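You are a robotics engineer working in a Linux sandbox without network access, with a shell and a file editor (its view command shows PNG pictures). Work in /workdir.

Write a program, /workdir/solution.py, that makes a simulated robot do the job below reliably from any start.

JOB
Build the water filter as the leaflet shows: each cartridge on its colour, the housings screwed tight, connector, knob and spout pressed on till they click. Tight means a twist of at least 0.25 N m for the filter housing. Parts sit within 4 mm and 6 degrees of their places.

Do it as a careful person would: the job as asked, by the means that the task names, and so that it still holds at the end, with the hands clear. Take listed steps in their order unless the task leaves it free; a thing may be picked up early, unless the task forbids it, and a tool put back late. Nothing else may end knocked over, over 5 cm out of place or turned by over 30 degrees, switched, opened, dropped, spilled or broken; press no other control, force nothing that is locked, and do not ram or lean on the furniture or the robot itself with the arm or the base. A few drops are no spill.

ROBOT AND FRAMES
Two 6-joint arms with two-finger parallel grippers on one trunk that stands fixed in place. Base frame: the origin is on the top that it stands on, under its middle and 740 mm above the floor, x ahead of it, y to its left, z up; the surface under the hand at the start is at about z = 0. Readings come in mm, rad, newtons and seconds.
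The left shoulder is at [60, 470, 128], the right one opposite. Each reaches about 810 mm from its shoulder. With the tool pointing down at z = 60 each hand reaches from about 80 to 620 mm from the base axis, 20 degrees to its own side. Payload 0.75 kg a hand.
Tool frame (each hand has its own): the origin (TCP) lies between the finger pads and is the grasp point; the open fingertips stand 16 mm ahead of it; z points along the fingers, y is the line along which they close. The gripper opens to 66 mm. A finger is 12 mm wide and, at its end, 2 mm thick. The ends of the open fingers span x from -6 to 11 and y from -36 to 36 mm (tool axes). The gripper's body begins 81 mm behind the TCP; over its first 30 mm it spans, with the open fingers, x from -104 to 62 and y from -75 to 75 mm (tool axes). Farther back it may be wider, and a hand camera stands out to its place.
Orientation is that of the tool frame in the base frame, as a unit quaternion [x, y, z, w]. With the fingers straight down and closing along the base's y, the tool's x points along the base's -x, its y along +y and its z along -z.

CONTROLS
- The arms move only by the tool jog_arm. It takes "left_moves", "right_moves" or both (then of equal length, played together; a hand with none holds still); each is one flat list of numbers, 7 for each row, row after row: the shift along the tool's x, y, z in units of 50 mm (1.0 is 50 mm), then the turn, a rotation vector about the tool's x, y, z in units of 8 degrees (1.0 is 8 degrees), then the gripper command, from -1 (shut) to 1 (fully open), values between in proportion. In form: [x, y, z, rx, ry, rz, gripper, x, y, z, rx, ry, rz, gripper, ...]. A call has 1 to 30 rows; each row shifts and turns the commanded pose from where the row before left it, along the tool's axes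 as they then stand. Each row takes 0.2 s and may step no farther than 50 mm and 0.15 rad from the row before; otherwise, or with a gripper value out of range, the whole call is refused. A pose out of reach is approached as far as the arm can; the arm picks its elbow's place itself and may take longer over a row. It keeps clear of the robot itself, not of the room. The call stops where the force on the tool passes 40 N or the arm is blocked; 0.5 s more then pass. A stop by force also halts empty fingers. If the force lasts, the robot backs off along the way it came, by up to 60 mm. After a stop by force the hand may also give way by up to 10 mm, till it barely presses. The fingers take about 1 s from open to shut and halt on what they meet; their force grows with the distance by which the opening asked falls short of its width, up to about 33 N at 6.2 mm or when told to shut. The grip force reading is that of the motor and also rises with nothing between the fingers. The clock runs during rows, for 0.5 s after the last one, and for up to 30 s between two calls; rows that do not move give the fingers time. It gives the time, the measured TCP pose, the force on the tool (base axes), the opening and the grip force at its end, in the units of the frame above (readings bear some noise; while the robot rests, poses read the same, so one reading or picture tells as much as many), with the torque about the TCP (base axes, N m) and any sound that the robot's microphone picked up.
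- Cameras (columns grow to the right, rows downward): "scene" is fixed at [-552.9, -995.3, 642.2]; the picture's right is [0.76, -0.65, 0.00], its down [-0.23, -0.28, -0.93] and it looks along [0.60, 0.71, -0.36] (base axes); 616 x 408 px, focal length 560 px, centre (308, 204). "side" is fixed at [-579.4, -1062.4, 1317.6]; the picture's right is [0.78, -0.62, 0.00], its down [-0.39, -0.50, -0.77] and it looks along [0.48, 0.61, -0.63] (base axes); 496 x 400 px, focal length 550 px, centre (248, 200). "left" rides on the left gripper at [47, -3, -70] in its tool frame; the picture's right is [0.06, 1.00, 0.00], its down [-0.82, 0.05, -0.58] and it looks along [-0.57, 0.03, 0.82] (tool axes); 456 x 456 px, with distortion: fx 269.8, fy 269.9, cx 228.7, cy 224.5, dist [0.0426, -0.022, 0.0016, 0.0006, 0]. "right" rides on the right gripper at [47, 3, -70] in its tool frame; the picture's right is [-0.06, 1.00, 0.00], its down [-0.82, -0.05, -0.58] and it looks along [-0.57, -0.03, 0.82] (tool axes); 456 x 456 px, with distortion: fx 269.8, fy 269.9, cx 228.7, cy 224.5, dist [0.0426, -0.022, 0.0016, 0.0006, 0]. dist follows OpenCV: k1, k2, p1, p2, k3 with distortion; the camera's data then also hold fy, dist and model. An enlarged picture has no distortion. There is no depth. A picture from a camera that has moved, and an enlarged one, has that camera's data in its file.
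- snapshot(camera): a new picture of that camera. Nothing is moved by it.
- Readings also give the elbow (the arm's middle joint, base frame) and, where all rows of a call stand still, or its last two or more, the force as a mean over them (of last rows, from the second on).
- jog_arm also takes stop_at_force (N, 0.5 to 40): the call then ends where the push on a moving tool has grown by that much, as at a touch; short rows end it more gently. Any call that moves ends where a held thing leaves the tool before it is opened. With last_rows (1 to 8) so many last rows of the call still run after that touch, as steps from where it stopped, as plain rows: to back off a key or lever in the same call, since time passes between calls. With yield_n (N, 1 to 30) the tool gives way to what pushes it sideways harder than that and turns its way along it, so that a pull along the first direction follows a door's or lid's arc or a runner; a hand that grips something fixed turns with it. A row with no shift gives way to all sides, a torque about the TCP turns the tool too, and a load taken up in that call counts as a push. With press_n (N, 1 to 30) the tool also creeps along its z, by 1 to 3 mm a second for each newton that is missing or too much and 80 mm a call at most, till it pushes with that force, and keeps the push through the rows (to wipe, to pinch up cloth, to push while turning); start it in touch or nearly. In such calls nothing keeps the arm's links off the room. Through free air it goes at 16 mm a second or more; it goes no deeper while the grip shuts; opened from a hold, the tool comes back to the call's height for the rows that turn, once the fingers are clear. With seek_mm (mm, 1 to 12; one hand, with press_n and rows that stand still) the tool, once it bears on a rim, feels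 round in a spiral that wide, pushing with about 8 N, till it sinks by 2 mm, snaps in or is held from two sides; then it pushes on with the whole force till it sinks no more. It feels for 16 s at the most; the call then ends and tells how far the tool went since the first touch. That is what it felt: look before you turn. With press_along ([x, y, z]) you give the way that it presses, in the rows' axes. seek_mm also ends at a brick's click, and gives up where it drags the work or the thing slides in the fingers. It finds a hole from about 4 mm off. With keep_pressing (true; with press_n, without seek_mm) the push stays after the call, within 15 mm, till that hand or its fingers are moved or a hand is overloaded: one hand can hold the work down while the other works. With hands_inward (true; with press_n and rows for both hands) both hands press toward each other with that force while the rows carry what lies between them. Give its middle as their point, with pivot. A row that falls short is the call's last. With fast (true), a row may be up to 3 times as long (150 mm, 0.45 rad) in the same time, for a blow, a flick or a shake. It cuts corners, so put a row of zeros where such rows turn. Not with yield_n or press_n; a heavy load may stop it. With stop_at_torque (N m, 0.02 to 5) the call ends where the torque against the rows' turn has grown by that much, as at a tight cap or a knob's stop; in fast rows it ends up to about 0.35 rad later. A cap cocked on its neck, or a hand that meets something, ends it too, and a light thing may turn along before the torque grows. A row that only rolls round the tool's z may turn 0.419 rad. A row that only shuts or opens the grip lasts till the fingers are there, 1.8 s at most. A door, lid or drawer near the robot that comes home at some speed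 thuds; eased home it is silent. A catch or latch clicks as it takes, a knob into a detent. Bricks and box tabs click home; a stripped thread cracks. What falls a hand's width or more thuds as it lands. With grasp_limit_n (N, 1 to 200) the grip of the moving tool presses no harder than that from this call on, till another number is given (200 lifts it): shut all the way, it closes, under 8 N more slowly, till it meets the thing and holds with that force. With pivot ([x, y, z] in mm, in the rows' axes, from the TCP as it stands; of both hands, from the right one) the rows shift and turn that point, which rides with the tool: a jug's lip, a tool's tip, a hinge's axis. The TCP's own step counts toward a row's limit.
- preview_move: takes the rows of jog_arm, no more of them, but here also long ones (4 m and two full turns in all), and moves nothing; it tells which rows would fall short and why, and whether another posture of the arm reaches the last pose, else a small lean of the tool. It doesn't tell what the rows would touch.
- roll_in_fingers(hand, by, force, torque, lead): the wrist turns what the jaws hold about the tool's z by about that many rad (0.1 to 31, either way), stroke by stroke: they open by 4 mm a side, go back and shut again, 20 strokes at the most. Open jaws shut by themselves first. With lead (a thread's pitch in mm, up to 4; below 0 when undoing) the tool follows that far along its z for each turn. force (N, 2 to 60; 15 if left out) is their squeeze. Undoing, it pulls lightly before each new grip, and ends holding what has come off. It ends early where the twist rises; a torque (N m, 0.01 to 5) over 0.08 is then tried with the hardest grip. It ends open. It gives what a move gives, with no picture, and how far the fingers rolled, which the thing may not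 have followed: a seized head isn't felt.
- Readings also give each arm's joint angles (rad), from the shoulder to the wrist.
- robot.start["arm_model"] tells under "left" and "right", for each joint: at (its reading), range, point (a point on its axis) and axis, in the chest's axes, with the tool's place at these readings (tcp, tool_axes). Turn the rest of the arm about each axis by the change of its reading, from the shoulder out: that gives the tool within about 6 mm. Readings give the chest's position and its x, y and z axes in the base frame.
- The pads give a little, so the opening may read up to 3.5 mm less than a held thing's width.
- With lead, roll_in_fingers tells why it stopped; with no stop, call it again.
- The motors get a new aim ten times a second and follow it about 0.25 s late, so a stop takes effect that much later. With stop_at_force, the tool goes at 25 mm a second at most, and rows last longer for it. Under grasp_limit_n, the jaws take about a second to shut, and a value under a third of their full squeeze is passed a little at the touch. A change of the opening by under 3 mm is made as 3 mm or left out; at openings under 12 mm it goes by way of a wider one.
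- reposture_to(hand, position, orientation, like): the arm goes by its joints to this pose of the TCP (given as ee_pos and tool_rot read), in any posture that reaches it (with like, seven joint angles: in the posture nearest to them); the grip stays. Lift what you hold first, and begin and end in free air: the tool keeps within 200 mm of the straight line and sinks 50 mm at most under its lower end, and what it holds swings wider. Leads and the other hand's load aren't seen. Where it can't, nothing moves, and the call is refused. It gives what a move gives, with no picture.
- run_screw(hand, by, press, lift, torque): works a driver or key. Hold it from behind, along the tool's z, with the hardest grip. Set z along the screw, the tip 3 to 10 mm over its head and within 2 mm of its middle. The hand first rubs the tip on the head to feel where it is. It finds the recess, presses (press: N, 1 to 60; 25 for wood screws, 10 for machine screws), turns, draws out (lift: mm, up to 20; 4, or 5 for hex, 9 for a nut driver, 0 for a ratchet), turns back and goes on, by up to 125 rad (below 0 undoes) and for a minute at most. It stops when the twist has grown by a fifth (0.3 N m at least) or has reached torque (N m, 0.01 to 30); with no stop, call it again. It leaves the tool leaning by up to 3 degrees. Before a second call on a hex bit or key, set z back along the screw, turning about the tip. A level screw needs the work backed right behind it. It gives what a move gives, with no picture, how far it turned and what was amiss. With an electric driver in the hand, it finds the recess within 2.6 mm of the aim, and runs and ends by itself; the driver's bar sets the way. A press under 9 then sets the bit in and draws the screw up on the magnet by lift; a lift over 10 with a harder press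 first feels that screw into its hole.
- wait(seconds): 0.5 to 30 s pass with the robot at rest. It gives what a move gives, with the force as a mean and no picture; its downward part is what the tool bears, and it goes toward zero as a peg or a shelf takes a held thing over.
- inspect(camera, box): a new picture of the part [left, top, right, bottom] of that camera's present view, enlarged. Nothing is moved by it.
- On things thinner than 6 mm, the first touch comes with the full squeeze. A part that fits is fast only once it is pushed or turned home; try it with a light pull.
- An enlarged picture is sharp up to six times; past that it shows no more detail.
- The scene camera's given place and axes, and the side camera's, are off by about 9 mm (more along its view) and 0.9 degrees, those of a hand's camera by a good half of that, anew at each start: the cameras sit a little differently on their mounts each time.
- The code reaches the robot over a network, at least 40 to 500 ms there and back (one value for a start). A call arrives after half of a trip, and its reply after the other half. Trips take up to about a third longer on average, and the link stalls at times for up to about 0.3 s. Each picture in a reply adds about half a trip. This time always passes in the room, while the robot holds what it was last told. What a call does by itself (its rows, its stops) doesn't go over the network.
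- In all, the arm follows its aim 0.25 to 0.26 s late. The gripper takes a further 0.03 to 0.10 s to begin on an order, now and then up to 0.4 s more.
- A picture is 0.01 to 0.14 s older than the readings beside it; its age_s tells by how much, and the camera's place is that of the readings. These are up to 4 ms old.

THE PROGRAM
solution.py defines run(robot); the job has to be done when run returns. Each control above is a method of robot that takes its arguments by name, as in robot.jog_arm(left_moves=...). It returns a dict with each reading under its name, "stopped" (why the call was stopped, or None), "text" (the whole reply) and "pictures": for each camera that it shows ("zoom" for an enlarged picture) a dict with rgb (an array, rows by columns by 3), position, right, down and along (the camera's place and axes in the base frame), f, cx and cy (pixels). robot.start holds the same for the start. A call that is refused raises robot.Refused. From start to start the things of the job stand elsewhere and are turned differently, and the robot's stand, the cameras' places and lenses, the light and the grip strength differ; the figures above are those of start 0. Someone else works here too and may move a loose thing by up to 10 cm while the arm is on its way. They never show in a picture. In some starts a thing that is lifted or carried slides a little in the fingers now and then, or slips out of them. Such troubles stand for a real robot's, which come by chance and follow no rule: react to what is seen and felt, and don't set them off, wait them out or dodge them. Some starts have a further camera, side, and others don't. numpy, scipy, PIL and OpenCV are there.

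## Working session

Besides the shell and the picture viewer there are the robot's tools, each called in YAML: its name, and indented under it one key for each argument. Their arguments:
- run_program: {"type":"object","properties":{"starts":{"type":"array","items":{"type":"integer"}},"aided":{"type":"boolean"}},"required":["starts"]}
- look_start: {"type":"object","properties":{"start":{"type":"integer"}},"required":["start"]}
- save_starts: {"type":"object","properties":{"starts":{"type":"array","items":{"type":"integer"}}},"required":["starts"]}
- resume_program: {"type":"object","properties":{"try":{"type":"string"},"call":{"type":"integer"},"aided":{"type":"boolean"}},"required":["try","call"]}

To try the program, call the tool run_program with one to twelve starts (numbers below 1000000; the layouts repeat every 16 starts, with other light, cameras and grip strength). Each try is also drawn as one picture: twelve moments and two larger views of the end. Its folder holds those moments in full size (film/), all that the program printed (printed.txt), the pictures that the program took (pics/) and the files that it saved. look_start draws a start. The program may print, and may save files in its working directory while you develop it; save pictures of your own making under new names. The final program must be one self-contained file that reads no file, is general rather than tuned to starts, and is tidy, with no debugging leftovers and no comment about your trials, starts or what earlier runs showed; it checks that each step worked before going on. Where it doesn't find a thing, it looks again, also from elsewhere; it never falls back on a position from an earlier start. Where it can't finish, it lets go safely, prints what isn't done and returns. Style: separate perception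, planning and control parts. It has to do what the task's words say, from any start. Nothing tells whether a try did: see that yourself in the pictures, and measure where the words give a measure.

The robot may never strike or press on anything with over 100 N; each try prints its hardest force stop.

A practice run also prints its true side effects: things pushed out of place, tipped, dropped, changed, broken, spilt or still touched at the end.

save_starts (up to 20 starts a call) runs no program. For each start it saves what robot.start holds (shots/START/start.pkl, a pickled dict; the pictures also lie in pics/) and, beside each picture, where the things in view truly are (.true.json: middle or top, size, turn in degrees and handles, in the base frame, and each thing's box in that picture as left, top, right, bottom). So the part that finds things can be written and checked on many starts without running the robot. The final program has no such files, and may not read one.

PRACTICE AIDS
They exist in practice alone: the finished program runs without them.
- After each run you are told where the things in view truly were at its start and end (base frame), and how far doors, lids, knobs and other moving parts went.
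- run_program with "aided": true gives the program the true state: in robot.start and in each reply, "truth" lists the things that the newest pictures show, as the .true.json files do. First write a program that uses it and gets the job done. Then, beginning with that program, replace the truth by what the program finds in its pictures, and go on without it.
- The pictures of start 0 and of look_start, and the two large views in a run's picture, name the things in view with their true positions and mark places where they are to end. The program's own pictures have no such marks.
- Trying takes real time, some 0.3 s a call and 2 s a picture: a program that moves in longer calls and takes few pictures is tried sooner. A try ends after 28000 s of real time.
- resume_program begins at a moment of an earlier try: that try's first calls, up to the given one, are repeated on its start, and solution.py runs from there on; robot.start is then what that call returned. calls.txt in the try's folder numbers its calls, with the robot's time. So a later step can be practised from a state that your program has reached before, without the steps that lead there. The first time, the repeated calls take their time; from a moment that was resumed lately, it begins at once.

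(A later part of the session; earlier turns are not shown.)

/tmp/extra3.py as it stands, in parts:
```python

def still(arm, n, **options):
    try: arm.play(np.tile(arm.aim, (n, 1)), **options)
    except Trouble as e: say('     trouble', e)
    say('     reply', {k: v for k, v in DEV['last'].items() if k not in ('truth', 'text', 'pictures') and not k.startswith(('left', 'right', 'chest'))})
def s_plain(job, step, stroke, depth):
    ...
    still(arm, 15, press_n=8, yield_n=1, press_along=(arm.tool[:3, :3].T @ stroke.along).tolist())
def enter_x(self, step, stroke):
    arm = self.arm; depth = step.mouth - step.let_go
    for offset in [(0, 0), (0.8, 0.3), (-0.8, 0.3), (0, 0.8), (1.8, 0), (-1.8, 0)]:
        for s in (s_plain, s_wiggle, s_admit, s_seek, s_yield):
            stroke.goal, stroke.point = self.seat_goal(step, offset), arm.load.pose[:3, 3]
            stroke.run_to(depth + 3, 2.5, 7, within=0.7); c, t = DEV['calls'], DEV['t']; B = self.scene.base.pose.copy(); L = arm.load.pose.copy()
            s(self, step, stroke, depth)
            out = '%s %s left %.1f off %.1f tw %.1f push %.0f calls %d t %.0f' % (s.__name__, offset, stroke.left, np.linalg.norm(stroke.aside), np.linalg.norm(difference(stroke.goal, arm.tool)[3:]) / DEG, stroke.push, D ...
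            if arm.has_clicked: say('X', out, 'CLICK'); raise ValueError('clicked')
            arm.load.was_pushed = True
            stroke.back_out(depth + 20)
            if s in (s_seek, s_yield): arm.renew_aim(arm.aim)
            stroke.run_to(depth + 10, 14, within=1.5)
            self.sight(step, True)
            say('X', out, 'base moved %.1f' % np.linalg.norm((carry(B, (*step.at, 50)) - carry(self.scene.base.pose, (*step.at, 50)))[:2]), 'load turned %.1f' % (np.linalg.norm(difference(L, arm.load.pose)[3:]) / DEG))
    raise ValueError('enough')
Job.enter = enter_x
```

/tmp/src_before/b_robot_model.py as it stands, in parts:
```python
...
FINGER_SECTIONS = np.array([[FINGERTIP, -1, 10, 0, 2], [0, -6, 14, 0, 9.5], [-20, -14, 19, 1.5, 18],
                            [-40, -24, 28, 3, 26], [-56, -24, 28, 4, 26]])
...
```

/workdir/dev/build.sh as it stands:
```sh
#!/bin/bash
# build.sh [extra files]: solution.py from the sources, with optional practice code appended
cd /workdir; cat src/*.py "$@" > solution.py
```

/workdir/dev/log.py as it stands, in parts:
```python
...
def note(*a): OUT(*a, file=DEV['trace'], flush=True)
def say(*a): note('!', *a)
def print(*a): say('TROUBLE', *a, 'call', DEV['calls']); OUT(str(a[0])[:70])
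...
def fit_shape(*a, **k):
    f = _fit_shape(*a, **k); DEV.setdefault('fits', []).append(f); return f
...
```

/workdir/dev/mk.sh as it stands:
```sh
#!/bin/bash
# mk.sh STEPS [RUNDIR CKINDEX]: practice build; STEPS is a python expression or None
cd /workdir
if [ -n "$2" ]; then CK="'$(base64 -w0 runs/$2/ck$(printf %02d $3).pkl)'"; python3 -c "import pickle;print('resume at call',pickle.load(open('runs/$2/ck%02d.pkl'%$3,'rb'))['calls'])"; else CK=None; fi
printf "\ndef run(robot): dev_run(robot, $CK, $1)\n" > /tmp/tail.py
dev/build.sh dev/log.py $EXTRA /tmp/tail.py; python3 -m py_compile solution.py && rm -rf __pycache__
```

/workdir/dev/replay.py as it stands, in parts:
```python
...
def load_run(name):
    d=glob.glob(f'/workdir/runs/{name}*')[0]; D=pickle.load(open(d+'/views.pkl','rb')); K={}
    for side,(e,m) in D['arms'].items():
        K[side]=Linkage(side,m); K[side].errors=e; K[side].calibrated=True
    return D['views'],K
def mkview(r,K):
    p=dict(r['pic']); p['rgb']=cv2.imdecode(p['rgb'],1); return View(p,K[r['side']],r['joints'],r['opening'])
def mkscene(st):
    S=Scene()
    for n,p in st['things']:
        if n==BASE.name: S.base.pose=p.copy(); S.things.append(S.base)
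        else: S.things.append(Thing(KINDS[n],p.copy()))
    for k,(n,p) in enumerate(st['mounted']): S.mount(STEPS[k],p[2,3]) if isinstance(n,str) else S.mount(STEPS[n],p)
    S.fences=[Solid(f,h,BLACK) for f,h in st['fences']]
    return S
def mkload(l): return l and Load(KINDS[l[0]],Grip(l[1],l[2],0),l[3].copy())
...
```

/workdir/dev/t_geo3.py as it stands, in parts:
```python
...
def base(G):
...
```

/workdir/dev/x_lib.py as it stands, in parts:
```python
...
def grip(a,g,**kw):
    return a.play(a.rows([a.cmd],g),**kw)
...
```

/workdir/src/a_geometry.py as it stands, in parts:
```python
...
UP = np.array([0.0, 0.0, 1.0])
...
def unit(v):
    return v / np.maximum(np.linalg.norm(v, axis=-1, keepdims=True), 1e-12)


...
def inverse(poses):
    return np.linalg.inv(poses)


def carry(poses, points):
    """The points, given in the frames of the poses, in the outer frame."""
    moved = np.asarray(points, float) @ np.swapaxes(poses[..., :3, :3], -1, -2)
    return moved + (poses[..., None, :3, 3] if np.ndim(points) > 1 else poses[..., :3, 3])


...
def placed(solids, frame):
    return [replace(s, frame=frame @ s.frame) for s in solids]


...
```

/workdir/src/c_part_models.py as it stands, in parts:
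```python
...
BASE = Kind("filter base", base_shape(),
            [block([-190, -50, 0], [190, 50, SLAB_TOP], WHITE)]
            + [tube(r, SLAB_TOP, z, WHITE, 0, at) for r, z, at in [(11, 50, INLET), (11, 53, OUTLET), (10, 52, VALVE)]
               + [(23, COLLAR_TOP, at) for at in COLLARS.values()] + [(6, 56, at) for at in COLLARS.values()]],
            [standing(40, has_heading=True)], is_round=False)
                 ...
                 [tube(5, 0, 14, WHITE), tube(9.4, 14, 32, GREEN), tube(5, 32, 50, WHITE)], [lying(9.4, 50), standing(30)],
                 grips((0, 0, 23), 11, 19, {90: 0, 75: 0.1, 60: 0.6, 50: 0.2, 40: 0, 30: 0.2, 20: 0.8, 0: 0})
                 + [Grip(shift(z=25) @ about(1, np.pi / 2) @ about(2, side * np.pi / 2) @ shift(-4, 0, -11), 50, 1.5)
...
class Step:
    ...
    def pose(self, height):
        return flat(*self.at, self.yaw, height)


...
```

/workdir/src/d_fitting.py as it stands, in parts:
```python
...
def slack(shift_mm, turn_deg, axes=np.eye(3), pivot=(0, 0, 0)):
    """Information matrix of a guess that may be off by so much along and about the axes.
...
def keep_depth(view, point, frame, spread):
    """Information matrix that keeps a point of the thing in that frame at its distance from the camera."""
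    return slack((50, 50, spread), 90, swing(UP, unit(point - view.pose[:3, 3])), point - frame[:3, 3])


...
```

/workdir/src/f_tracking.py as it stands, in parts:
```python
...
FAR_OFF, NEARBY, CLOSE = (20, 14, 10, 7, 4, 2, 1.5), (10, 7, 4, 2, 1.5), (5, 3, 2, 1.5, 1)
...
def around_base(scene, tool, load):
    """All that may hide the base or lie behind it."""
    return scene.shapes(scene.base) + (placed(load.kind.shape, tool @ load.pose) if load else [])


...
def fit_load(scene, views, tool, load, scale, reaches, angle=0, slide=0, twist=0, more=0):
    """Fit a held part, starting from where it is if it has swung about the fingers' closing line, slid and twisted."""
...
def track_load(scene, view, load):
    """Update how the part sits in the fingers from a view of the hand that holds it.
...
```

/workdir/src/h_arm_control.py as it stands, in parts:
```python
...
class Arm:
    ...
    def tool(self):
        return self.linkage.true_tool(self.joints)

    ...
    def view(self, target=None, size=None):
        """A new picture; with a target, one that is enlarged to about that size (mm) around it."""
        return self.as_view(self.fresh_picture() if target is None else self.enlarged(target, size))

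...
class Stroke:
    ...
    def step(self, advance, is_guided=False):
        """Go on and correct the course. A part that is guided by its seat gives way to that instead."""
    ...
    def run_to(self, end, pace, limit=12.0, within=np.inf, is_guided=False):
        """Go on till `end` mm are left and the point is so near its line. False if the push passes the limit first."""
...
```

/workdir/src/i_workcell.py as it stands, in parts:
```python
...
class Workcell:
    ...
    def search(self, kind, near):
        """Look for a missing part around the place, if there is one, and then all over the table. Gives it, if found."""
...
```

```bash
cd /workdir; awk '/> enter/{f=1} /enter (True|False)/{print; f=0} f' runs/051_start61/trace.txt | cut -c1-200
```

```text
  > enter 1000
      1001 adv2.5 left23.2 off0.5 tw0.4 push1(2) lag-5.7 lat4 w17.6
      1002 adv2.5 left20.8 off0.8 tw0.3 push0(2) lag-5.6 lat0 w17.6
      1003 adv2.1 left18.0 off1.9 tw0.2 push0(2) lag-6.3 lat1 w17.6
      1004 adv1.5 left17.5 off2.9 tw0.2 push0(3) lag-5.3 lat7 w17.6
      1005 adv0.0 left15.4 off0.5 tw0.2 push-2(1) lag-7.4 lat7 w17.6
      1006 adv2.0 left14.9 off0.6 tw0.3 push-1(1) lag-5.9 lat5 w17.6
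      1007 adv2.0 left13.5 off0.7 tw0.5 push0(3) lag-5.3 lat5 w17.6
      1008 adv1.5 left13.4 off0.6 tw0.4 push1(3) lag-3.9 lat2 w17.6
      1009 adv1.5 left13.3 off0.5 tw0.4 push4(6) lag-2.5 lat1 w17.6
      1010 adv2.5 left13.2 off0.4 tw0.3 push7(9) lag-0.8 lat1 w17.6
      1011 adv2.5 left12.8 off0.5 tw0.4 push9(11) lag0.5 lat2 w17.6
      1012 adv2.5 left12.7 off0.4 tw0.5 push11(13) lag2.1 lat1 w17.6
      1013 adv2.5 left12.6 off0.6 tw0.7 push14(16) lag3.8 lat3 w17.6
!   enter False left 12.6 push 14 call 1013
  > enter 1025
      1026 adv2.5 left21.2 off1.7 tw0.4 push-0(2) lag-4.5 lat1 w17.6
      1027 adv2.3 left18.1 off1.4 tw0.6 push-0(1) lag-5.2 lat2 w17.6
      1028 adv1.5 left16.5 off0.3 tw0.6 push0(2) lag-5.3 lat4 w17.6
      1029 adv2.0 left13.5 off0.4 tw0.4 push-1(1) lag-6.3 lat4 w17.6
      1030 adv1.5 left13.1 off0.4 tw0.1 push2(4) lag-5.2 lat2 w17.6
      1031 adv1.5 left13.1 off0.3 tw0.1 push6(7) lag-3.7 lat3 w17.6
      1032 adv2.5 left13.0 off0.3 tw0.1 push5(6) lag-3.1 lat1 w17.6
      1033 adv2.5 left12.9 off0.5 tw0.3 push7(9) lag-1.4 lat2 w17.6
      1034 adv2.5 left12.8 off0.3 tw0.4 push11(12) lag0.3 lat5 w17.6
      1035 adv2.5 left12.7 off0.4 tw0.6 push10(12) lag0.5 lat3 w17.6
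      1036 adv2.5 left12.7 off0.4 tw1.0 push12(13) lag1.5 lat2 w17.6
      1037 adv2.5 left12.6 off0.4 tw0.9 push13(14) lag3.1 lat3 w17.6
      1038 adv2.5 left12.2 off0.8 tw1.0 push14(16) lag3.6 lat2 w17.6
      1039 adv2.5 left12.1 off0.8 tw1.2 push15(17) lag5.2 lat2 w17.6
!   enter False left 12.1 push 15 call 1039
  > enter 1052
      1053 adv2.5 left20.0 off1.6 tw0.3 push-0(1) lag-6.3 lat0 w17.6
      1054 adv1.6 left18.8 off1.1 tw0.2 push0(2) lag-5.9 lat0 w17.6
      1055 adv1.5 left16.5 off0.3 tw0.3 push-0(1) lag-6.7 lat2 w17.6
      1056 adv2.0 left15.5 off0.8 tw0.2 push-0(1) lag-5.6 lat0 w17.6
      1057 adv2.0 left14.2 off1.2 tw0.2 push3(5) lag-4.9 lat1 w17.6
      1058 adv1.8 left14.2 off1.2 tw0.0 push5(6) lag-3.2 lat5 w17.6
      1059 adv2.5 left14.2 off1.2 tw0.1 push7(8) lag-2.8 lat2 w17.6
      1060 adv2.5 left14.1 off1.4 tw0.2 push8(10) lag-1.1 lat4 w17.6
      1061 adv2.5 left14.1 off1.5 tw0.4 push8(9) lag-0.5 lat2 w17.6
      1062 adv2.5 left14.3 off1.4 tw0.5 push11(12) lag1.4 lat3 w17.6
      1063 adv2.5 left14.3 off1.6 tw0.5 push12(14) lag2.6 lat2 w17.6
      1064 adv2.5 left14.3 off1.6 tw0.7 push13(15) lag4.0 lat2 w17.6
      1065 adv2.5 left14.3 off1.8 tw0.9 push17(19) lag5.8 lat2 w17.6
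!   enter False left 14.3 push 17 call 1065
  > enter 1079
      1080 adv2.5 left21.4 off1.7 tw0.3 push-0(2) lag-5.2 lat3 w17.6
      1081 adv2.4 left19.9 off1.1 tw0.5 push1(3) lag-4.3 lat3 w17.6
      1082 adv1.6 left18.3 off0.9 tw0.4 push0(2) lag-4.3 lat0 w17.6
      1083 adv1.5 left15.8 off1.5 tw0.3 push0(2) lag-5.3 lat2 w17.6
      1084 adv0.0 left14.8 off0.4 tw0.3 push-1(1) lag-6.3 lat5 w17.6
      1085 adv2.0 left14.0 off0.7 tw0.4 push1(2) lag-5.1 lat4 w17.6
      1086 adv1.7 left14.0 off0.7 tw0.4 push5(7) lag-3.4 lat8 w17.6
      1087 adv2.5 left13.9 off0.7 tw0.5 push3(5) lag-3.1 lat2 w17.6
      1088 adv2.5 left13.9 off0.7 tw0.6 push7(9) lag-0.6 lat2 w17.6
      1089 adv2.5 left13.9 off0.8 tw0.7 push10(12) lag0.7 lat4 w17.6
      1090 adv2.5 left13.9 off0.7 tw0.9 push10(11) lag1.1 lat2 w17.6
      1091 adv2.5 left13.8 off0.8 tw1.1 push13(15) lag2.7 lat3 w17.6
      1092 adv2.5 left13.7 off0.7 tw1.1 push16(18) lag3.7 lat7 w17.6
!   enter False left 13.7 push 16 call 1092
  > enter 1104
      1105 adv2.5 left22.3 off1.8 tw0.1 push1(2) lag-3.7 lat2 w17.6
      1106 adv2.5 left20.6 off1.8 tw0.2 push0(2) lag-3.0 lat1 w17.6
      1107 adv2.0 left18.0 off1.2 tw0.4 push0(2) lag-3.6 lat1 w17.6
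      1108 adv1.5 left15.4 off1.2 tw0.6 push0(2) lag-4.7 lat2 w17.6
      1109 adv0.0 left14.2 off0.4 tw0.3 push-1(1) lag-5.9 lat1 w17.6
      1110 adv1.7 left13.8 off0.6 tw0.3 push-1(1) lag-4.5 lat0 w17.6
      1111 adv1.6 left13.2 off1.3 tw0.4 push2(4) lag-3.6 lat2 w17.6
      1112 adv1.5 left11.7 off0.8 tw0.3 push1(3) lag-3.5 lat2 w17.6
      1113 adv1.5 left11.3 off0.7 tw0.4 push2(4) lag-2.4 lat2 w17.6
      1114 adv2.5 left10.6 off0.8 tw0.4 push5(7) lag-0.7 lat1 w17.6
      1115 adv2.5 left9.6 off0.7 tw0.4 push7(9) lag0.1 lat2 w17.6
      1116 adv2.2 left9.2 off0.8 tw0.4 push7(9) lag1.0 lat1 w17.6
      1117 adv2.0 left6.8 off1.0 tw0.4 push5(7) lag-0.0 lat1 w17.6
      1118 adv1.5 left6.3 off0.6 tw0.4 push7(9) lag0.5 lat0 w17.6
      1119 adv1.5 left6.2 off0.6 tw0.4 push8(10) lag1.5 lat1 w17.6
      1120 adv2.0 left5.9 off0.6 tw0.5 push8(10) lag2.6 lat0 w17.6
      1121 adv2.0 left5.5 off0.9 tw0.7 push12(14) lag3.5 lat3 w17.6
      1122 adv2.0 left4.7 off1.0 tw0.8 push14(15) lag3.8 lat4 w17.6
      1123 adv2.0 left4.7 off1.0 tw1.0 push14(15) lag4.2 lat1 w17.6
      1124 adv2.0 left4.7 off1.0 tw1.0 push14(16) lag5.6 lat2 w17.6
      1125 adv2.0 left4.3 off1.0 tw1.4 push16(18) lag6.6 lat1 w17.6
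      1126 adv2.0 left4.2 off1.0 tw1.6 push16(18) lag7.9 lat2 w17.6
      1127 adv2.0 left3.9 off1.0 tw1.3 push18(20) lag8.9 lat6 w17.6
      1128 adv2.0 left3.9 off1.0 tw1.3 push18(20) lag9.2 lat1 w17.6
      1129 adv2.0 left2.0 off1.1 tw1.2 push18(20) lag8.7 lat1 w17.6
      1130 adv2.0 left2.0 off1.0 tw1.1 push19(21) lag10.1 lat2 w17.6
      1131 adv2.0 left2.0 off1.0 tw1.1 push22(24) lag11.5 lat6 w17.6
      1132 adv2.0 left2.0 off1.1 tw1.2 push21(23) lag11.8 lat3 w17.6
      1133 adv2.0 left1.9 off1.1 tw1.2 push22(24) lag12.8 lat1 w17.6
      1134 adv2.0 left1.9 off1.1 tw1.2 push24(26) lag14.2 lat1 w17.6
      1135 adv2.0 left1.9 off1.1 tw1.2 push27(29) lag15.6 lat3 w17.6
      1136 adv2.0 left2.0 off1.1 tw1.3 push26(28) lag16.5 lat2 w17.6
      1137 adv2.0 left1.9 off1.2 tw1.7 push28(30) lag17.8 lat2 w17.6
      1138 adv2.0 left1.9 off1.1 tw1.5 push29(31) lag19.2 lat9 w17.6
      1139 adv2.0 left1.9 off1.1 tw1.5 push30(32) lag19.5 lat3 w17.6
      1140 adv2.0 left1.9 off1.1 tw1.5 push31(33) lag20.5 lat1 w17.6
      1141 adv2.0 left1.9 off1.1 tw1.5 push34(36) lag21.9 lat3 w17.6
!   enter False left 1.9 push 34 call 1141
  > enter 1155
      1156 adv2.5 left21.2 off2.3 tw0.2 push-0(2) lag-4.4 lat3 w17.6
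      1157 adv2.3 left19.3 off1.1 tw0.3 push0(2) lag-4.1 lat2 w17.6
      1158 adv1.5 left17.1 off0.6 tw0.6 push-1(1) lag-4.7 lat4 w17.6
      1159 adv2.0 left14.5 off0.4 tw0.6 push0(2) lag-5.3 lat3 w17.6
      1160 adv1.9 left14.3 off1.4 tw0.3 push3(5) lag-3.6 lat3 w17.6
      1161 adv1.8 left14.3 off1.6 tw0.6 push5(7) lag-1.7 lat5 w17.6
      1162 adv2.5 left14.3 off1.6 tw0.6 push6(8) lag-1.3 lat0 w17.6
      1163 adv2.5 left14.3 off1.7 tw0.7 push8(10) lag0.4 lat1 w17.6
      1164 adv2.5 left14.3 off2.5 tw0.8 push11(13) lag2.1 lat3 w17.6
      1165 adv2.5 left14.3 off2.5 tw0.9 push12(14) lag3.3 lat1 w17.6
      1166 adv2.5 left14.3 off2.6 tw1.1 push14(16) lag5.0 lat2 w17.6
!   enter False left 14.3 push 14 call 1166
  > enter 1177
      1178 adv2.5 left20.6 off3.9 tw0.4 push-1(1) lag-5.5 lat8 w17.6
      1179 adv2.0 left18.1 off1.6 tw0.5 push-1(1) lag-6.1 lat6 w17.6
      1180 adv1.5 left16.8 off0.9 tw0.5 push-0(1) lag-5.8 lat0 w17.6
      1181 adv0.0 left16.6 off1.0 tw0.6 push0(1) lag-6.0 lat1 w17.6
      1182 adv0.0 left15.4 off1.0 tw0.2 push-1(-0) lag-7.2 lat2 w17.6
      1183 adv0.0 left15.6 off1.2 tw0.1 push-1(0) lag-7.0 lat2 w17.6
      1184 adv0.0 left15.4 off1.1 tw0.2 push-0(1) lag-7.2 lat3 w17.6
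      1185 adv0.0 left15.2 off1.1 tw0.3 push-1(-0) lag-7.4 lat6 w17.6
      1186 adv0.0 left15.2 off1.2 tw0.4 push-2(-1) lag-7.4 lat7 w17.6
      1187 adv2.0 left15.0 off1.2 tw0.5 push-1(0) lag-5.6 lat8 w17.6
      1188 adv2.0 left14.5 off0.8 tw0.7 push2(3) lag-4.1 lat12 w17.6
      1189 adv1.9 left14.5 off0.8 tw0.6 push4(5) lag-2.1 lat6 w17.6
      1190 adv2.5 left14.5 off0.8 tw0.6 push4(5) lag-1.8 lat1 w17.6
      1191 adv2.5 left14.4 off0.8 tw0.5 push9(10) lag-0.1 lat2 w17.6
      1192 adv2.5 left14.4 off0.8 tw0.5 push10(11) lag1.6 lat2 w17.6
      1193 adv2.5 left14.5 off1.0 tw0.7 push13(14) lag3.4 lat3 w17.6
      1194 adv2.5 left14.4 off1.0 tw0.7 push16(17) lag4.6 lat2 w17.6
!   enter False left 14.4 push 16 call 1194
  > enter 1251
      1252 adv1.5 left18.9 off1.4 tw0.4 push-0(-2) lag-12.8 lat2 w17.6
      1253 adv1.5 left17.8 off0.9 tw0.6 push0(-1) lag-12.3 lat1 w17.6
      1254 adv1.5 left16.6 off0.7 tw0.3 push-1(-2) lag-12.1 lat1 w17.6
      1255 adv2.0 left14.9 off0.8 tw0.1 push0(-1) lag-11.7 lat0 w17.6
      1256 adv2.0 left14.6 off0.3 tw0.1 push0(-1) lag-10.1 lat3 w17.6
      1257 adv2.0 left14.0 off0.5 tw0.5 push3(1) lag-8.7 lat4 w17.6
      1258 adv1.6 left13.4 off0.3 tw0.6 push2(0) lag-7.7 lat3 w17.6
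      1259 adv1.5 left13.2 off0.3 tw0.6 push3(2) lag-6.4 lat10 w17.6
      1260 adv1.5 left11.3 off0.9 tw0.2 push2(1) lag-6.7 lat14 w17.6
      1261 adv2.5 left10.9 off1.3 tw0.4 push5(3) lag-4.6 lat12 w17.6
      1262 adv2.5 left10.1 off1.4 tw0.3 push6(5) lag-5.0 lat3 w17.6
      1263 adv2.5 left9.3 off1.3 tw0.4 push7(5) lag-4.7 lat1 w17.6
      1264 adv2.1 left9.2 off1.4 tw0.6 push7(6) lag-3.4 lat1 w17.6
      1265 adv2.0 left8.9 off1.4 tw0.6 push8(6) lag-2.3 lat1 w17.6
      1266 adv1.8 left7.1 off1.6 tw1.0 push6(5) lag-2.8 lat1 w17.6
      1267 adv1.5 left7.0 off1.6 tw0.9 push6(4) lag-1.8 lat4 w17.6
      1268 adv1.5 left6.4 off1.1 tw1.0 push6(4) lag-2.1 lat3 w17.6
      1269 adv1.5 left6.0 off1.0 tw1.0 push9(8) lag-1.7 lat1 w17.6
      1270 adv2.0 left5.9 off1.1 tw1.1 push9(8) lag-0.4 lat1 w17.6
      1271 adv2.0 left5.5 off1.1 tw1.2 push10(9) lag0.6 lat2 w17.6
      1272 adv2.0 left5.2 off1.3 tw1.4 push12(10) lag1.5 lat0 w17.6
      1273 adv2.0 left5.1 off1.3 tw1.4 push13(12) lag2.8 lat4 w17.6
      1274 adv2.0 left4.4 off1.2 tw1.8 push14(12) lag2.4 lat3 w17.6
      1275 adv2.0 left4.2 off1.3 tw1.4 push15(13) lag3.3 lat9 w17.6
      1276 adv2.0 left4.3 off1.4 tw1.1 push15(13) lag3.6 lat2 w17.6
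      1277 adv2.0 left4.1 off1.3 tw1.3 push18(17) lag4.9 lat2 w17.6
      1278 adv2.0 left4.0 off1.3 tw1.2 push18(16) lag6.0 lat2 w17.6
      1279 adv2.0 left3.8 off1.3 tw1.3 push20(18) lag7.2 lat1 w17.6
      1280 adv2.0 left3.7 off1.3 tw1.4 push20(19) lag8.5 lat0 w17.6
      1281 adv2.0 left3.5 off1.3 tw1.4 push22(20) lag9.7 lat3 w17.6
!   HEARD snap call 1282
      1282 adv2.0 left0.5 off1.1 tw1.3 push21(19) lag7.2 lat1 w17.6
!   enter True left 0.5 push 21 call 1282
  > enter 1333
      1334 adv2.5 left27.2 off0.3 tw1.0 push-2(1) lag-6.1 lat6 w8.8
      1335 adv2.5 left24.8 off1.2 tw0.6 push-5(-4) lag-5.9 lat12 w8.8
      1336 adv2.5 left23.5 off1.3 tw0.4 push-5(-3) lag-4.8 lat12 w8.8
      1337 adv1.9 left23.5 off0.8 tw0.5 push-0(1) lag-2.8 lat5 w8.8
      1338 adv1.9 left22.4 off1.4 tw0.4 push1(3) lag-2.0 lat5 w8.8
      1339 adv1.5 left20.0 off0.6 tw0.4 push-0(2) lag-2.9 lat4 w8.8
      1340 adv2.0 left17.1 off0.8 tw0.5 push1(3) lag-3.8 lat0 w8.8
      1341 adv1.7 left16.3 off0.9 tw0.5 push1(2) lag-2.9 lat1 w8.8
      1342 adv1.5 left15.8 off0.3 tw0.6 push1(3) lag-1.9 lat2 w8.8
      1343 adv1.5 left15.7 off0.2 tw0.3 push1(3) lag-0.4 lat4 w8.8
      1344 adv1.5 left14.7 off0.4 tw0.2 push0(2) lag0.0 lat2 w8.8
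      1345 adv1.5 left13.5 off0.5 tw0.1 push0(2) lag0.3 lat1 w8.8
      1346 adv2.5 left10.1 off0.5 tw0.1 push1(3) lag-0.6 lat1 w8.8
      1347 adv1.8 left8.8 off0.7 tw0.1 push0(3) lag-0.1 lat0 w8.8
      1348 adv1.5 left7.5 off0.5 tw0.1 push-1(1) lag0.1 lat1 w8.8
      1349 adv2.0 left5.7 off0.8 tw0.1 push1(4) lag0.3 lat0 w8.8
      1350 adv2.0 left3.6 off0.7 tw0.1 push-1(2) lag0.2 lat1 w8.8
      1351 adv2.0 left2.2 off0.9 tw0.1 push2(5) lag0.8 lat1 w8.8
      1352 adv2.0 left2.0 off2.7 tw0.5 push8(11) lag2.6 lat2 w8.8
      1353 adv2.0 left1.8 off4.0 tw0.9 push11(14) lag3.8 lat2 w8.8
      1354 adv2.0 left1.5 off5.5 tw1.1 push12(15) lag4.7 lat3 w8.8
      1355 adv2.0 left1.5 off5.5 tw1.3 push12(15) lag5.7 lat4 w8.8
      1356 adv2.0 left1.4 off5.1 tw1.4 push13(16) lag6.2 lat3 w8.8
      1357 adv2.0 left1.5 off4.6 tw1.6 push14(16) lag7.0 lat5 w8.8
!   HEARD snap call 1358
      1358 adv2.0 left0.4 off0.9 tw0.5 push9(12) lag6.2 lat8 w8.8
!   enter True left 0.4 push 9 call 1358
```

```bash
cd /workdir; grep -a "track\|enter \(T\|F\)\|plan\|witness" runs/051_start61/trace.txt | sed -e 's/\( [0-9.]*\/[0-9.]*\/[0-9]*\)\( [0-9.]*\/[0-9.]*\/[0-9]*\)*/\1/' | cut -c1-200
```

```text
!  plan hose connector at [377. -95.] R slope -0 cost 6.3 f  STAGE [  97.5 -161.7    9.4] up 0
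   track #0 True 0.77/0.71/106 d[ 0.3  0.2 -1.5] r[-0.   0.1  0.2] at [377.7 -94.9   8. ] TRUE [380. -94.  10.] y-149 t90 z[0.0, 19.0]
   track #1 True 0.76/0.72/168 d[ 0.1 -0.1  0.9] r[-0.   0.1 -0.2] at [377.7 -95.    9. ] TRUE [380. -94.  10.] y-149 t90 z[0.0, 19.0]
   track_load #2 True 0.71/0.00/70 d[-1.2  0.1 -1. ] r[-0.  -0.2 -0.1] at [ 109.2 -141.9   52.2] TRUE [ 114. -139.   53.] y38 t91 z[43.0, 63.0]
!  plan hose connector at [ 109. -141.] L slope 30 cost 1.7   
   track #3 True 0.76/0.69/109 d[ 7.3 -2.6 -0.5] r[-0.1  0.   0.4] at [ 116.5 -143.7    8.9] TRUE [ 122. -141.    9.] y-29 t90 z[-4.0, 23.0]
   track #4 True 0.70/0.73/163 d[0.4 0.2 0.8] r[ 0.1 -0.  -0.1] at [ 116.9 -143.6    9.7] TRUE [ 122. -141.    9.] y-29 t90 z[-4.0, 23.0]
   track_base #5 True 0.75/0.46/91 d[-0.8 -1.  -0.3] r[-0.3  0.2  0.1] at [272.4 -24.2  28.8] TRUE [276. -23.  29.] y-87 t0 z[0.0, 58.0]
   track_load #5 True 0.69/0.00/84 d[-1.2 -0.7 -0.3] r[ 0.2 -0.4 -0.3] at [261.3 144.4  95.3] TRUE [265. 146.  98.] y70 t1 z[72.0, 123.0]
   track_base #6 True 0.72/0.46/62 d[ 0.2  0.1 -0.1] r[ 0.  -0.2 -0. ] at [272.4 -24.2  28.7] TRUE [276. -23.  29.] y-87 t0 z[0.0, 58.0]
   track_load #6 True 0.73/0.00/112 d[-0.  -0.1 -0. ] r[-0.  0.  0.] at [263.2 142.   81.9] TRUE [268. 144.  84.] y70 t1 z[59.0, 109.0]
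!   enter False left 12.6 push 14 call 1013
   track_base #7 True 0.76/0.47/67 d[ 0.2 -0.2 -0.2] r[ 0.1 -0.1 -0. ] at [272.6 -24.4  28.5] TRUE [276. -23.  29.] y-87 t0 z[0.0, 58.0]
   track_load #7 True 0.78/0.00/111 d[-0. -0. -0.] r[-0.  -0.   0.1] at [263.2 141.7  82.1] TRUE [267. 144.  85.] y70 t1 z[59.0, 110.0]
!   enter False left 12.1 push 15 call 1039
   track_base #8 True 0.73/0.45/66 d[-0.1  0.1 -0. ] r[-0. -0. -0.] at [272.6 -24.3  28.5] TRUE [276. -23.  29.] y-87 t0 z[0.0, 58.0]
   track_load #8 True 0.78/0.00/111 d[-0. -0. -0.] r[ 0.1  0.2 -0.1] at [262.2 140.4  82.3] TRUE [267. 142.  85.] y70 t1 z[59.0, 110.0]
!   enter False left 14.3 push 17 call 1065
   track_base #9 True 0.71/0.45/66 d[ 0.1 -0.   0. ] r[ 0. -0.  0.] at [272.7 -24.3  28.5] TRUE [276. -23.  29.] y-87 t0 z[0.0, 58.0]
   track_load #9 True 0.72/0.00/116 d[-0.1 -0.  -0. ] r[-0.  -0.3  0. ] at [266.5 142.5  81.6] TRUE [271. 144.  84.] y70 t1 z[59.0, 109.0]
!   enter False left 13.7 push 16 call 1092
   track_base #10 True 0.76/0.46/61 d[ 0.1  0.1 -0.1] r[-0.   0.1  0.1] at [272.8 -24.2  28.4] TRUE [276. -23.  29.] y-87 t0 z[0.0, 58.0]
   track_load #10 True 0.72/0.00/113 d[-0.  0. -0.] r[ 0.  -0.  -0.1] at [264.5 140.6  81.5] TRUE [269. 142.  84.] y70 t1 z[58.0, 109.0]
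!   enter False left 1.9 push 34 call 1141
!    track_base #11 False 0.25/0.38/64 d[0. 0. 0.] r[0. 0. 0.] at [272.8 -24.2  28.4] TRUE [273. -17.  29.] y-86 t0 z[0.0, 58.0]
   track_load #11 True 0.74/0.00/112 d[ 0.1 -0.   0. ] r[-0.   0.1  0. ] at [262.  142.4  81.9] TRUE [266. 144.  84.] y70 t1 z[59.0, 110.0]
!   enter False left 14.3 push 14 call 1166
!    track_base #12 False 0.20/0.28/69 d[0. 0. 0.] r[0. 0. 0.] at [272.8 -24.2  28.4] TRUE [273. -17.  29.] y-86 t0 z[0.0, 58.0]
   track_load #12 True 0.71/0.00/108 d[-0.  0. -0.] r[ 0.  -0.1 -0. ] at [259.6 139.9  82.3] TRUE [264. 142.  85.] y70 t1 z[60.0, 110.0]
!   enter False left 14.4 push 16 call 1194
   track_load #13 True 0.76/0.00/84 d[-0.  -0.1 -0. ] r[ 0.1 -0.1 -0.1] at [313.9 400.9  46.1] TRUE [317. 401.  48.] y-116 t93 z[34.0, 63.0]
!  plan hose connector at [319. 401.] L slope 40 cost 1.5   
   track #14 True 0.75/0.70/102 d[ 1.2  0.9 -1.7] r[-0.1 -0.1  0.1] at [320.1 401.6   7.8] TRUE [323. 402.   9.] y-120 t90 z[-4.0, 23.0]
   track #15 True 0.73/0.74/167 d[-0.3 -0.1  0.1] r[-0.  -0.1 -0.1] at [319.7 401.6   7.9] TRUE [323. 402.   9.] y-120 t90 z[-4.0, 23.0]
   track_base #16 True 0.75/0.43/89 d[-3.5  6.2  0.5] r[0.  0.1 0.1] at [269.3 -18.1  28.9] TRUE [274. -17.  29.] y-86 t0 z[0.0, 58.0]
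   track_load #16 True 0.67/0.00/74 d[-0.1 -0.5 -0. ] r[ 0.2 -0.3 -0.2] at [262.4 145.9  89.3] TRUE [266. 147.  92.] y52 t2 z[66.0, 117.0]
   track_base #17 True 0.75/0.51/72 d[0.5 0.1 0.1] r[-0.  -0.1  0.2] at [269.7 -17.9  29. ] TRUE [274. -17.  29.] y-86 t0 z[0.0, 58.0]
   track_load #17 True 0.82/0.00/102 d[-0.1 -0.2 -0. ] r[ 0.1 -0.6 -0.1] at [258.9 147.1  78.3] TRUE [263. 149.  81.] y52 t1 z[56.0, 106.0]
!   enter True left 0.5 push 21 call 1282
!  plan filter spout at [ 326. -318.] R slope 90 cost 0.4   
   track #18 True 0.81/0.41/66 d[-1.3 -0.6 -0.2] r[0.3 0.1 0.7] at [ 325.7 -319.1  120.4] TRUE [ 327. -325.   85.] y-19 t3 z[4.0, 167.0]
   track #19 True 0.79/0.43/112 d[ 0.4 -0.2 -0.4] r[ 0.  -0.1 -0.3] at [ 325.8 -319.3  120. ] TRUE [ 327. -325.   85.] y-19 t3 z[4.0, 167.0]
   track_base #20 True 0.66/0.66/92 d[ 0.7 -0.2 -0.2] r[0.1 0.2 0.2] at [270.5 -18.2  28.8] TRUE [273. -17.  29.] y-86 t0 z[0.0, 58.0]
!   witness [21, 22] True base 0.77/86 0.72/169 best 0.82/163 d[2.5 0.9 2.1] r[-0.1 -0.1 -0.4] yaw -87.5 base yaw -86.6 tilt 1.1 TRUE [ 273. -178.  200.] y-87 t1 z[120.0, 280.0]
   track_base #23 True 0.73/0.74/130 d[0.  0.2 0.2] r[ 0.1  0.  -0. ] at [270.6 -18.1  29. ] TRUE [273. -17.  29.] y-86 t0 z[0.0, 58.0]
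!   witness [24, 25] True base 0.76/108 0.72/101 best 0.79/201 d[-0.5 -0.4  0. ] r[ 0.3 -0.1 -0.4] yaw -86.9 base yaw -86.6 tilt 0.5 TRUE [ 271. -181.  141.] y-86 t0 z[61.0, 221.0]
!   enter True left 0.4 push 9 call 1358
```

```bash
cd /workdir/dev; cat > a_tmp.py <<'E'
exec(open('replay.py').read().split("if __name__")[0])
import re
for run in sorted(glob.glob('../runs/047*'))+['../runs/051_start61']:
    run=os.path.basename(run)
    R,K=load_run(run); T=open(glob.glob(f'/workdir/runs/{run}*')[0]+'/trace.txt',errors='ignore').read()
    for n,r in enumerate(R):
        u=r.get('uses',[])
        if len(u)==2 and u[0][0]=='track_base' and u[0][3] is not None and u[0][2][0]=='hose connector':
            m=re.search(r'track_base #%d .*?! +enter (\w+) left (\S+) push (\S+)'%n,T,re.S)
            if float(m.group(2))>8: continue
            v=mkview(r,K); S=mkscene(u[1][1]); l=mkload(u[1][2]); track_load(S,v,l)
            secs=np.array([[np.interp(-z,-FINGER_SECTIONS[:,0],c) for c in FINGER_SECTIONS.T] for z in np.arange(17,-5,-.5)])
            P=carry(inverse(l.pose),np.array([[x,s*8.8,z] for z,x0,x1,_,_ in secs for x in (x0,x1) for s in (1,-1)])); P=P[np.hypot(P[:,0],P[:,1])<11]
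            print(run,n,m.groups(),'lowest finger z %.1f'%P[:,2].min(),'slope %.0f'%np.degrees(np.arcsin(-l.grip.tool[2,2])),'grip pt',carry(inverse(l.pose),[3,0,11]))
E
python3 a_tmp.py
```

```text
Traceback (most recent call last):
  File "/workdir/dev/a_tmp.py", line 8, in <module>
    if len(u)==2 and u[0][0]=='track_base' and u[0][3] is not None and u[0][2][0]=='hose connector':
                                                                       ~~~~~~~^^^
TypeError: 'NoneType' object is not subscriptable
```

```bash
cd /workdir/dev; sed -i "s/u\[0\]\[3\] is not None and u/u[0][3] is not None and u[0][2] and u/" a_tmp.py; python3 a_tmp.py
```

```text
047_start48 106 ('True', '-0.6', '15') lowest finger z 17.1 slope 90 grip pt [-0.73 -0.14 23.14]
047_start49 87 ('True', '-0.1', '15') lowest finger z 13.4 slope 30 grip pt [-0.03  0.59 22.6 ]
047_start51 98 ('True', '-0.3', '12') lowest finger z 15.7 slope 30 grip pt [ 0.81 -0.47 22.22]
047_start52 103 ('False', '0.6', '33') lowest finger z 12.5 slope 40 grip pt [-1.27  0.54 21.75]
047_start52 114 ('True', '-0.2', '12') lowest finger z 13.5 slope 30 grip pt [ 0.15  0.35 22.73]
047_start53 92 ('True', '-1.8', '15') lowest finger z 14.6 slope 40 grip pt [-2.   -0.28 23.85]
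047_start54 100 ('True', '0.9', '18') lowest finger z 12.4 slope 40 grip pt [ 0.11  0.3  21.59]
047_start55 100 ('False', '1.3', '34') lowest finger z 12.9 slope 75 grip pt [-1.18  0.6  20.99]
047_start55 107 ('False', '6.3', '15') lowest finger z 15.3 slope 75 grip pt [-0.44 -0.79 22.18]
047_start55 110 ('False', '-1.7', '32') lowest finger z 16.2 slope 75 grip pt [ 0.49 -0.83 23.24]
047_start55 113 ('False', '-4.7', '34') lowest finger z 12.8 slope 75 grip pt [ 3.07 -0.54 19.65]
047_start55 124 ('True', '1.0', '15') lowest finger z 17.4 slope 90 grip pt [ 0.56  0.74 23.48]
047_start56 93 ('True', '-1.3', '14') lowest finger z 13.7 slope 40 grip pt [ 1.48 -0.31 22.92]
047_start57 113 ('True', '-0.4', '15') lowest finger z 13.7 slope 40 grip pt [ 0.79 -0.17 22.95]
047_start61 111 ('False', '1.3', '32') lowest finger z 11.5 slope 30 grip pt [ 1.3   0.64 20.6 ]
047_start61 122 ('True', '0.2', '15') lowest finger z 13.9 slope 40 grip pt [ 0.55  0.66 23.15]
047_start62 95 ('True', '0.4', '9') lowest finger z 15.5 slope 40 grip pt [ 0.17 -0.05 24.72]
047_start63 102 ('True', '0.1', '15') lowest finger z 15.1 slope 40 grip pt [ 0.36  0.92 24.34]
051_start61 10 ('False', '1.9', '34') lowest finger z 11.3 slope 30 grip pt [ 0.6   0.66 20.39]
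051_start61 17 ('True', '0.5', '21') lowest finger z 12.5 slope 40 grip pt [ 0.86  0.49 21.73]
```

```bash
cd /workdir; sed -i 's/grips((0, 0, 23), 11, 19,/grips((0, 0, 26.5), 11, 19,/' src/c_part_models.py; python3 - <<'E'
s=open('/tmp/extra3.py').read()
s=s.replace("def enter_x(","""def spy(self, step):
        arm, scene = self.arm, self.scene
        B = scene.base.pose; mouth = carry(B, (*step.at, 50))
        v = arm.view(mouth, 60)
        own = [x for x in BASE.shape if np.hypot(*(x.frame[:2, 3] - step.at)) < 1]; rest = [x for x in scene.base.kind.shape if x not in own]
        others = around_base(scene, v.tool, arm.load) + placed(rest, B)
        f = fit_shape([v], own, B, slack(2, 0.02, pivot=mouth - B[:3, 3]) + keep_depth(v, mouth, B, 0.2), others, (7, 4, 2, 1.5, 1))
        d = carry(f.pose, (*step.at, 50)) - mouth; across = unit(v.tool[:3, 1] * [1, 1, 0]); al = np.cross(across, UP)
        H = v.tool @ arm.load.pose
        g = fit_load(scene, [v], v.tool, arm.load, 0.5, CLOSE, more=keep_depth(v, H[:3, 3], H, 0.08)); tip = g.pose[:3, 3]; e = tip - H[:3, 3]; o = tip - mouth - d
        say('X    spy #%d seat %.2f moved al %.2f ac %.2f z %.2f | load %.2f moved al %.2f ac %.2f | tip-seat al %.2f ac %.2f z %.2f' % (
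            v.number, f.score, d @ al, d @ across, d[2], g.score, e @ al, e @ across, o @ al, o @ across, o[2]))
def s_new(job, step, stroke, depth):
    stroke.run_to(depth - 3, 2, 4)
    stroke.run_to(depth - 6, 2.5, 14, is_guided=True)
def enter_x(""")
s=s.replace("(s_plain, s_wiggle, s_admit, s_seek, s_yield)","(s_new, s_wiggle, s_seek)").replace("[(0, 0), (0.8, 0.3), (-0.8, 0.3), (0, 0.8), (1.8, 0), (-1.8, 0)]","[(0, 0), (0, 0), (0.8, 0.3), (-0.8, 0.3), (0, -0.8), (2.5, 0), (-2.5, 0)]")
s=s.replace("            if arm.has_clicked: say","            spy(self, step)\n            if arm.has_clicked: say").replace("    say('     reply'","    note('     reply'").replace("say('     trouble'","note('     trouble'")
s=s.replace("    raise ValueError('enough')\nJob","    raise Done\nJob").replace("def still(","class Done(Exception): pass\ndef still(")
open('/tmp/extra4.py','w').write(s)
E
EXTRA=/tmp/extra4.py dev/mk.sh "[10]" 047_start61 10
```

```text
resume at call 913
```

resume_program:
  try: "047_start61"
  call: 913
  aided: true

```text
start 61: the program ran to its end; ended at 1746 s after 686 calls; force stops 0; side effects: none; picture: runs/052_start61/film.png
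truly, at the start (base frame, mm): filter base middle [278.0, -20.0, 29.0], turned -87.0 degrees; sealing ring middle [159.0, 254.0, 17.0], turned -96.0 degrees; sediment cartridge middle [397.0, 448.0, 48.0], turned -103.0 degrees; sealing ring middle [248.0, 244.0, 17.0], turned -96.0 degrees; carbon cartridge middle [246.0, 420.0, 48.0], turned -170.0 degrees; sealing ring middle [338.0, 234.0, 17.0], turned -96.0 degrees; mineral cartridge middle [167.0, 376.0, 48.0], turned 95.0 degrees; filter housing middle [468.0, -291.0, 28.0], turned -134.0 degrees; filter housing middle [105.0, -306.0, 28.0], turned 20.0 degrees; filter housing middle [116.0, -138.0, 28.0], turned 179.0 degrees; hose connector middle [380.0, -94.0, 10.0], turned -149.0 degrees; flow knob middle [232.0, -443.0, 11.0], turned 103.0 degrees; filter spout middle [327.0, -325.0, 85.0], turned -19.0 degrees; ribbed board middle [248.0, 244.0, 7.0], turned -96.0 degrees; spout holder middle [295.0, -299.0, 13.0], turned -79.0 degrees; filter leaflet middle [559.0, 42.0, 133.0], turned -91.0 degrees
truly, at the end (base frame, mm): filter base middle [276.0, -23.0, 29.0], turned -87.0 degrees; sealing ring middle [275.0, -4.0, 37.0], turned -84.0 degrees; sediment cartridge middle [271.0, 82.0, 82.0], turned -175.0 degrees; sealing ring middle [279.0, -87.0, 37.0], turned 72.0 degrees; carbon cartridge middle [275.0, -3.0, 82.0], turned 73.0 degrees; sealing ring middle [270.0, 82.0, 37.0], turned 107.0 degrees; mineral cartridge middle [279.0, -87.0, 82.0], turned -96.0 degrees; filter housing middle [275.0, -3.0, 90.0], turned 133.0 degrees; filter housing middle [271.0, 82.0, 90.0], turned 177.0 degrees; filter housing middle [279.0, -88.0, 90.0], turned -50.0 degrees; hose connector middle [323.0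, 401.0, 9.0], turned -120.0 degrees; flow knob middle [258.0, -159.0, 51.0], turned -75.0 degrees; filter spout middle [327.0, -325.0, 85.0], turned -19.0 degrees; blue cross handle middle [215.0, -655.0, 14.0], turned -30.0 degrees; valve shroud middle [320.0, -645.0, 14.0], turned -90.0 degrees; red cross handle middle [215.0, -555.0, 14.0], turned -70.0 degrees
in bring
    self.insert(step)
    ~~~~~~~~~~~^^^^^^
  File "solution.py", line 2643, in w
    r = fn(self, *a, **k)
  File "solution.py", line 2376, in insert
    if self.enter(step, stroke):
       ~~~~~~~~~~^^^^^^^^^^^^^^
  File "solution.py", line 2765, in enter_x
    raise Done
<run_path>.Done
```

```bash
cd /workdir; grep -a "^! X" runs/052_start61/trace.txt | cut -c1-330
```

```text
! X    spy #7 seat 0.76 moved al 0.04 ac -0.03 z 0.29 | load 0.73 moved al -0.00 ac -0.04 | tip-seat al 0.93 ac 0.03 z -7.30
! X s_new (0, 0) left 7.0 off 1.1 tw 0.9 push 0 calls 10 t 8 base moved 0.1 load turned 0.2
! X    spy #9 seat 0.81 moved al 0.01 ac -0.18 z 0.06 | load 0.73 moved al -0.03 ac 0.02 | tip-seat al 1.11 ac 0.11 z -7.51
! X s_wiggle (0, 0) left 7.1 off 1.4 tw 0.4 push 5 calls 11 t 9 base moved 0.2 load turned 0.0
! X    spy #11 seat 0.68 moved al -0.01 ac 0.03 z -0.05 | load 0.68 moved al 0.07 ac -0.07 | tip-seat al 1.05 ac 0.06 z -8.37
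! X s_seek (0, 0) left 5.8 off 1.1 tw 1.4 push -0 calls 4 t 9 base moved 0.1 load turned 0.1
! X    spy #13 seat 0.74 moved al -0.03 ac -0.04 z -0.13 | load 0.72 moved al 0.06 ac -0.02 | tip-seat al 0.93 ac 0.05 z -7.34
! X s_new (0, 0) left 6.5 off 1.0 tw 0.6 push 5 calls 12 t 10 base moved 0.0 load turned 0.2
! X    spy #15 seat 0.80 moved al -0.02 ac 0.12 z -0.00 | load 0.64 moved al -0.01 ac -0.00 | tip-seat al 0.97 ac 0.10 z -7.56
! X s_wiggle (0, 0) left 6.5 off 1.3 tw 0.3 push 5 calls 23 t 19 base moved 0.1 load turned 0.1
! X    spy #17 seat 0.75 moved al -0.02 ac 0.05 z -0.03 | load 0.71 moved al -0.03 ac 0.07 | tip-seat al 0.85 ac 0.12 z -8.57
! X s_seek (0, 0) left 5.7 off 1.3 tw 0.6 push -1 calls 4 t 9 base moved 0.1 load turned 0.1
! X    spy #19 seat 0.77 moved al -0.03 ac -0.04 z -0.09 | load 0.68 moved al 0.05 ac -0.05 | tip-seat al 1.00 ac 0.07 z -7.24
! X s_new (0.8, 0.3) left 6.7 off 1.3 tw 0.5 push 5 calls 11 t 9 base moved 0.1 load turned 0.1
! X    spy #21 seat 0.77 moved al -0.04 ac -0.17 z -0.13 | load 0.71 moved al -0.03 ac 0.02 | tip-seat al 0.93 ac 0.07 z -7.45
! X s_wiggle (0.8, 0.3) left 6.9 off 1.7 tw 0.5 push 2 calls 12 t 10 base moved 0.1 load turned 0.3
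! X    spy #23 seat 0.75 moved al -0.04 ac -0.16 z -0.17 | load 0.73 moved al 0.06 ac -0.09 | tip-seat al 0.96 ac 0.06 z -8.25
! X s_seek (0.8, 0.3) left 5.7 off 1.5 tw 0.5 push -1 calls 5 t 9 base moved 0.2 load turned 0.1
! X    spy #25 seat 0.95 moved al 0.03 ac 0.03 z 0.16 | load 0.75 moved al 0.08 ac -0.20 | tip-seat al 0.69 ac 1.28 z -1.18
! X s_new (-0.8, 0.3) left 12.7 off 1.0 tw 0.8 push 15 calls 9 t 7 base moved 0.2 load turned 0.1
! X    spy #27 seat 0.79 moved al -0.03 ac -0.14 z -0.11 | load 0.67 moved al -0.02 ac -0.04 | tip-seat al 1.02 ac 0.07 z -7.08
! X s_wiggle (-0.8, 0.3) left 7.3 off 1.8 tw 0.7 push 3 calls 22 t 18 base moved 0.2 load turned 0.1
! X    spy #29 seat 0.76 moved al 0.01 ac 0.06 z 0.15 | load 0.66 moved al 0.06 ac -0.01 | tip-seat al 0.94 ac 0.07 z -8.30
! X s_seek (-0.8, 0.3) left 5.7 off 1.8 tw 0.8 push 0 calls 5 t 9 base moved 0.0 load turned 0.1
! X    spy #31 seat 0.75 moved al -0.15 ac -0.08 z -0.79 | load 0.62 moved al 0.01 ac -0.10 | tip-seat al 1.08 ac 0.03 z -6.47
! X s_new (0, -0.8) left 8.0 off 0.6 tw 0.8 push 3 calls 10 t 8 base moved 0.1 load turned 0.0
! X    spy #33 seat 0.77 moved al 0.07 ac -0.05 z 0.37 | load 0.73 moved al -0.02 ac -0.00 | tip-seat al 0.98 ac 0.09 z -7.48
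! X s_wiggle (0, -0.8) left 7.1 off 0.6 tw 0.8 push 5 calls 13 t 10 base moved 0.1 load turned 0.2
! X    spy #35 seat 0.77 moved al 0.01 ac 0.17 z 0.17 | load 0.70 moved al -0.03 ac 0.14 | tip-seat al 0.58 ac 0.19 z -9.00
! X s_seek (0, -0.8) left 5.4 off 0.7 tw 0.7 push 1 calls 5 t 12 base moved 0.0 load turned 0.1
! X    spy #37 seat 0.80 moved al -0.00 ac -0.09 z 0.01 | load 0.72 moved al -0.02 ac -0.05 | tip-seat al 1.09 ac 0.10 z -7.67
! X s_new (2.5, 0) left 6.9 off 2.2 tw 0.8 push 5 calls 12 t 10 base moved 0.1 load turned 0.1
! X    spy #39 seat 0.79 moved al -0.03 ac 0.14 z -0.08 | load 0.75 moved al 0.06 ac -0.00 | tip-seat al 1.09 ac 0.07 z -7.52
! X s_wiggle (2.5, 0) left 6.7 off 2.0 tw 0.7 push 5 calls 22 t 18 base moved 0.0 load turned 0.2
! X    spy #41 seat 0.75 moved al -0.04 ac 0.00 z -0.12 | load 0.68 moved al -0.02 ac 0.04 | tip-seat al 1.13 ac 0.09 z -7.80
! X s_seek (2.5, 0) left 6.6 off 2.2 tw 1.5 push -1 calls 4 t 8 base moved 0.4 load turned 0.2
! X    spy #43 seat 0.96 moved al -0.03 ac -0.21 z -0.12 | load 0.79 moved al 0.03 ac -0.05 | tip-seat al -2.42 ac 2.88 z 0.07
! X s_new (-2.5, 0) left 14.2 off 1.5 tw 1.0 push 15 calls 9 t 7 base moved 0.3 load turned 0.1
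! X    spy #45 seat 0.98 moved al 0.04 ac 0.06 z 0.18 | load 0.81 moved al 0.04 ac -0.10 | tip-seat al -0.85 ac 3.02 z 0.04
! X s_wiggle (-2.5, 0) left 14.1 off 2.2 tw 1.4 push 12 calls 26 t 21 base moved 0.2 load turned 0.4
! X    spy #47 seat 0.78 moved al 0.09 ac 0.10 z 0.58 | load 0.64 moved al 0.01 ac 0.03 | tip-seat al 1.35 ac 0.12 z -8.39
! X s_seek (-2.5, 0) left 6.4 off 3.7 tw 0.7 push -1 calls 4 t 8 base moved 0.2 load turned 0.1
```

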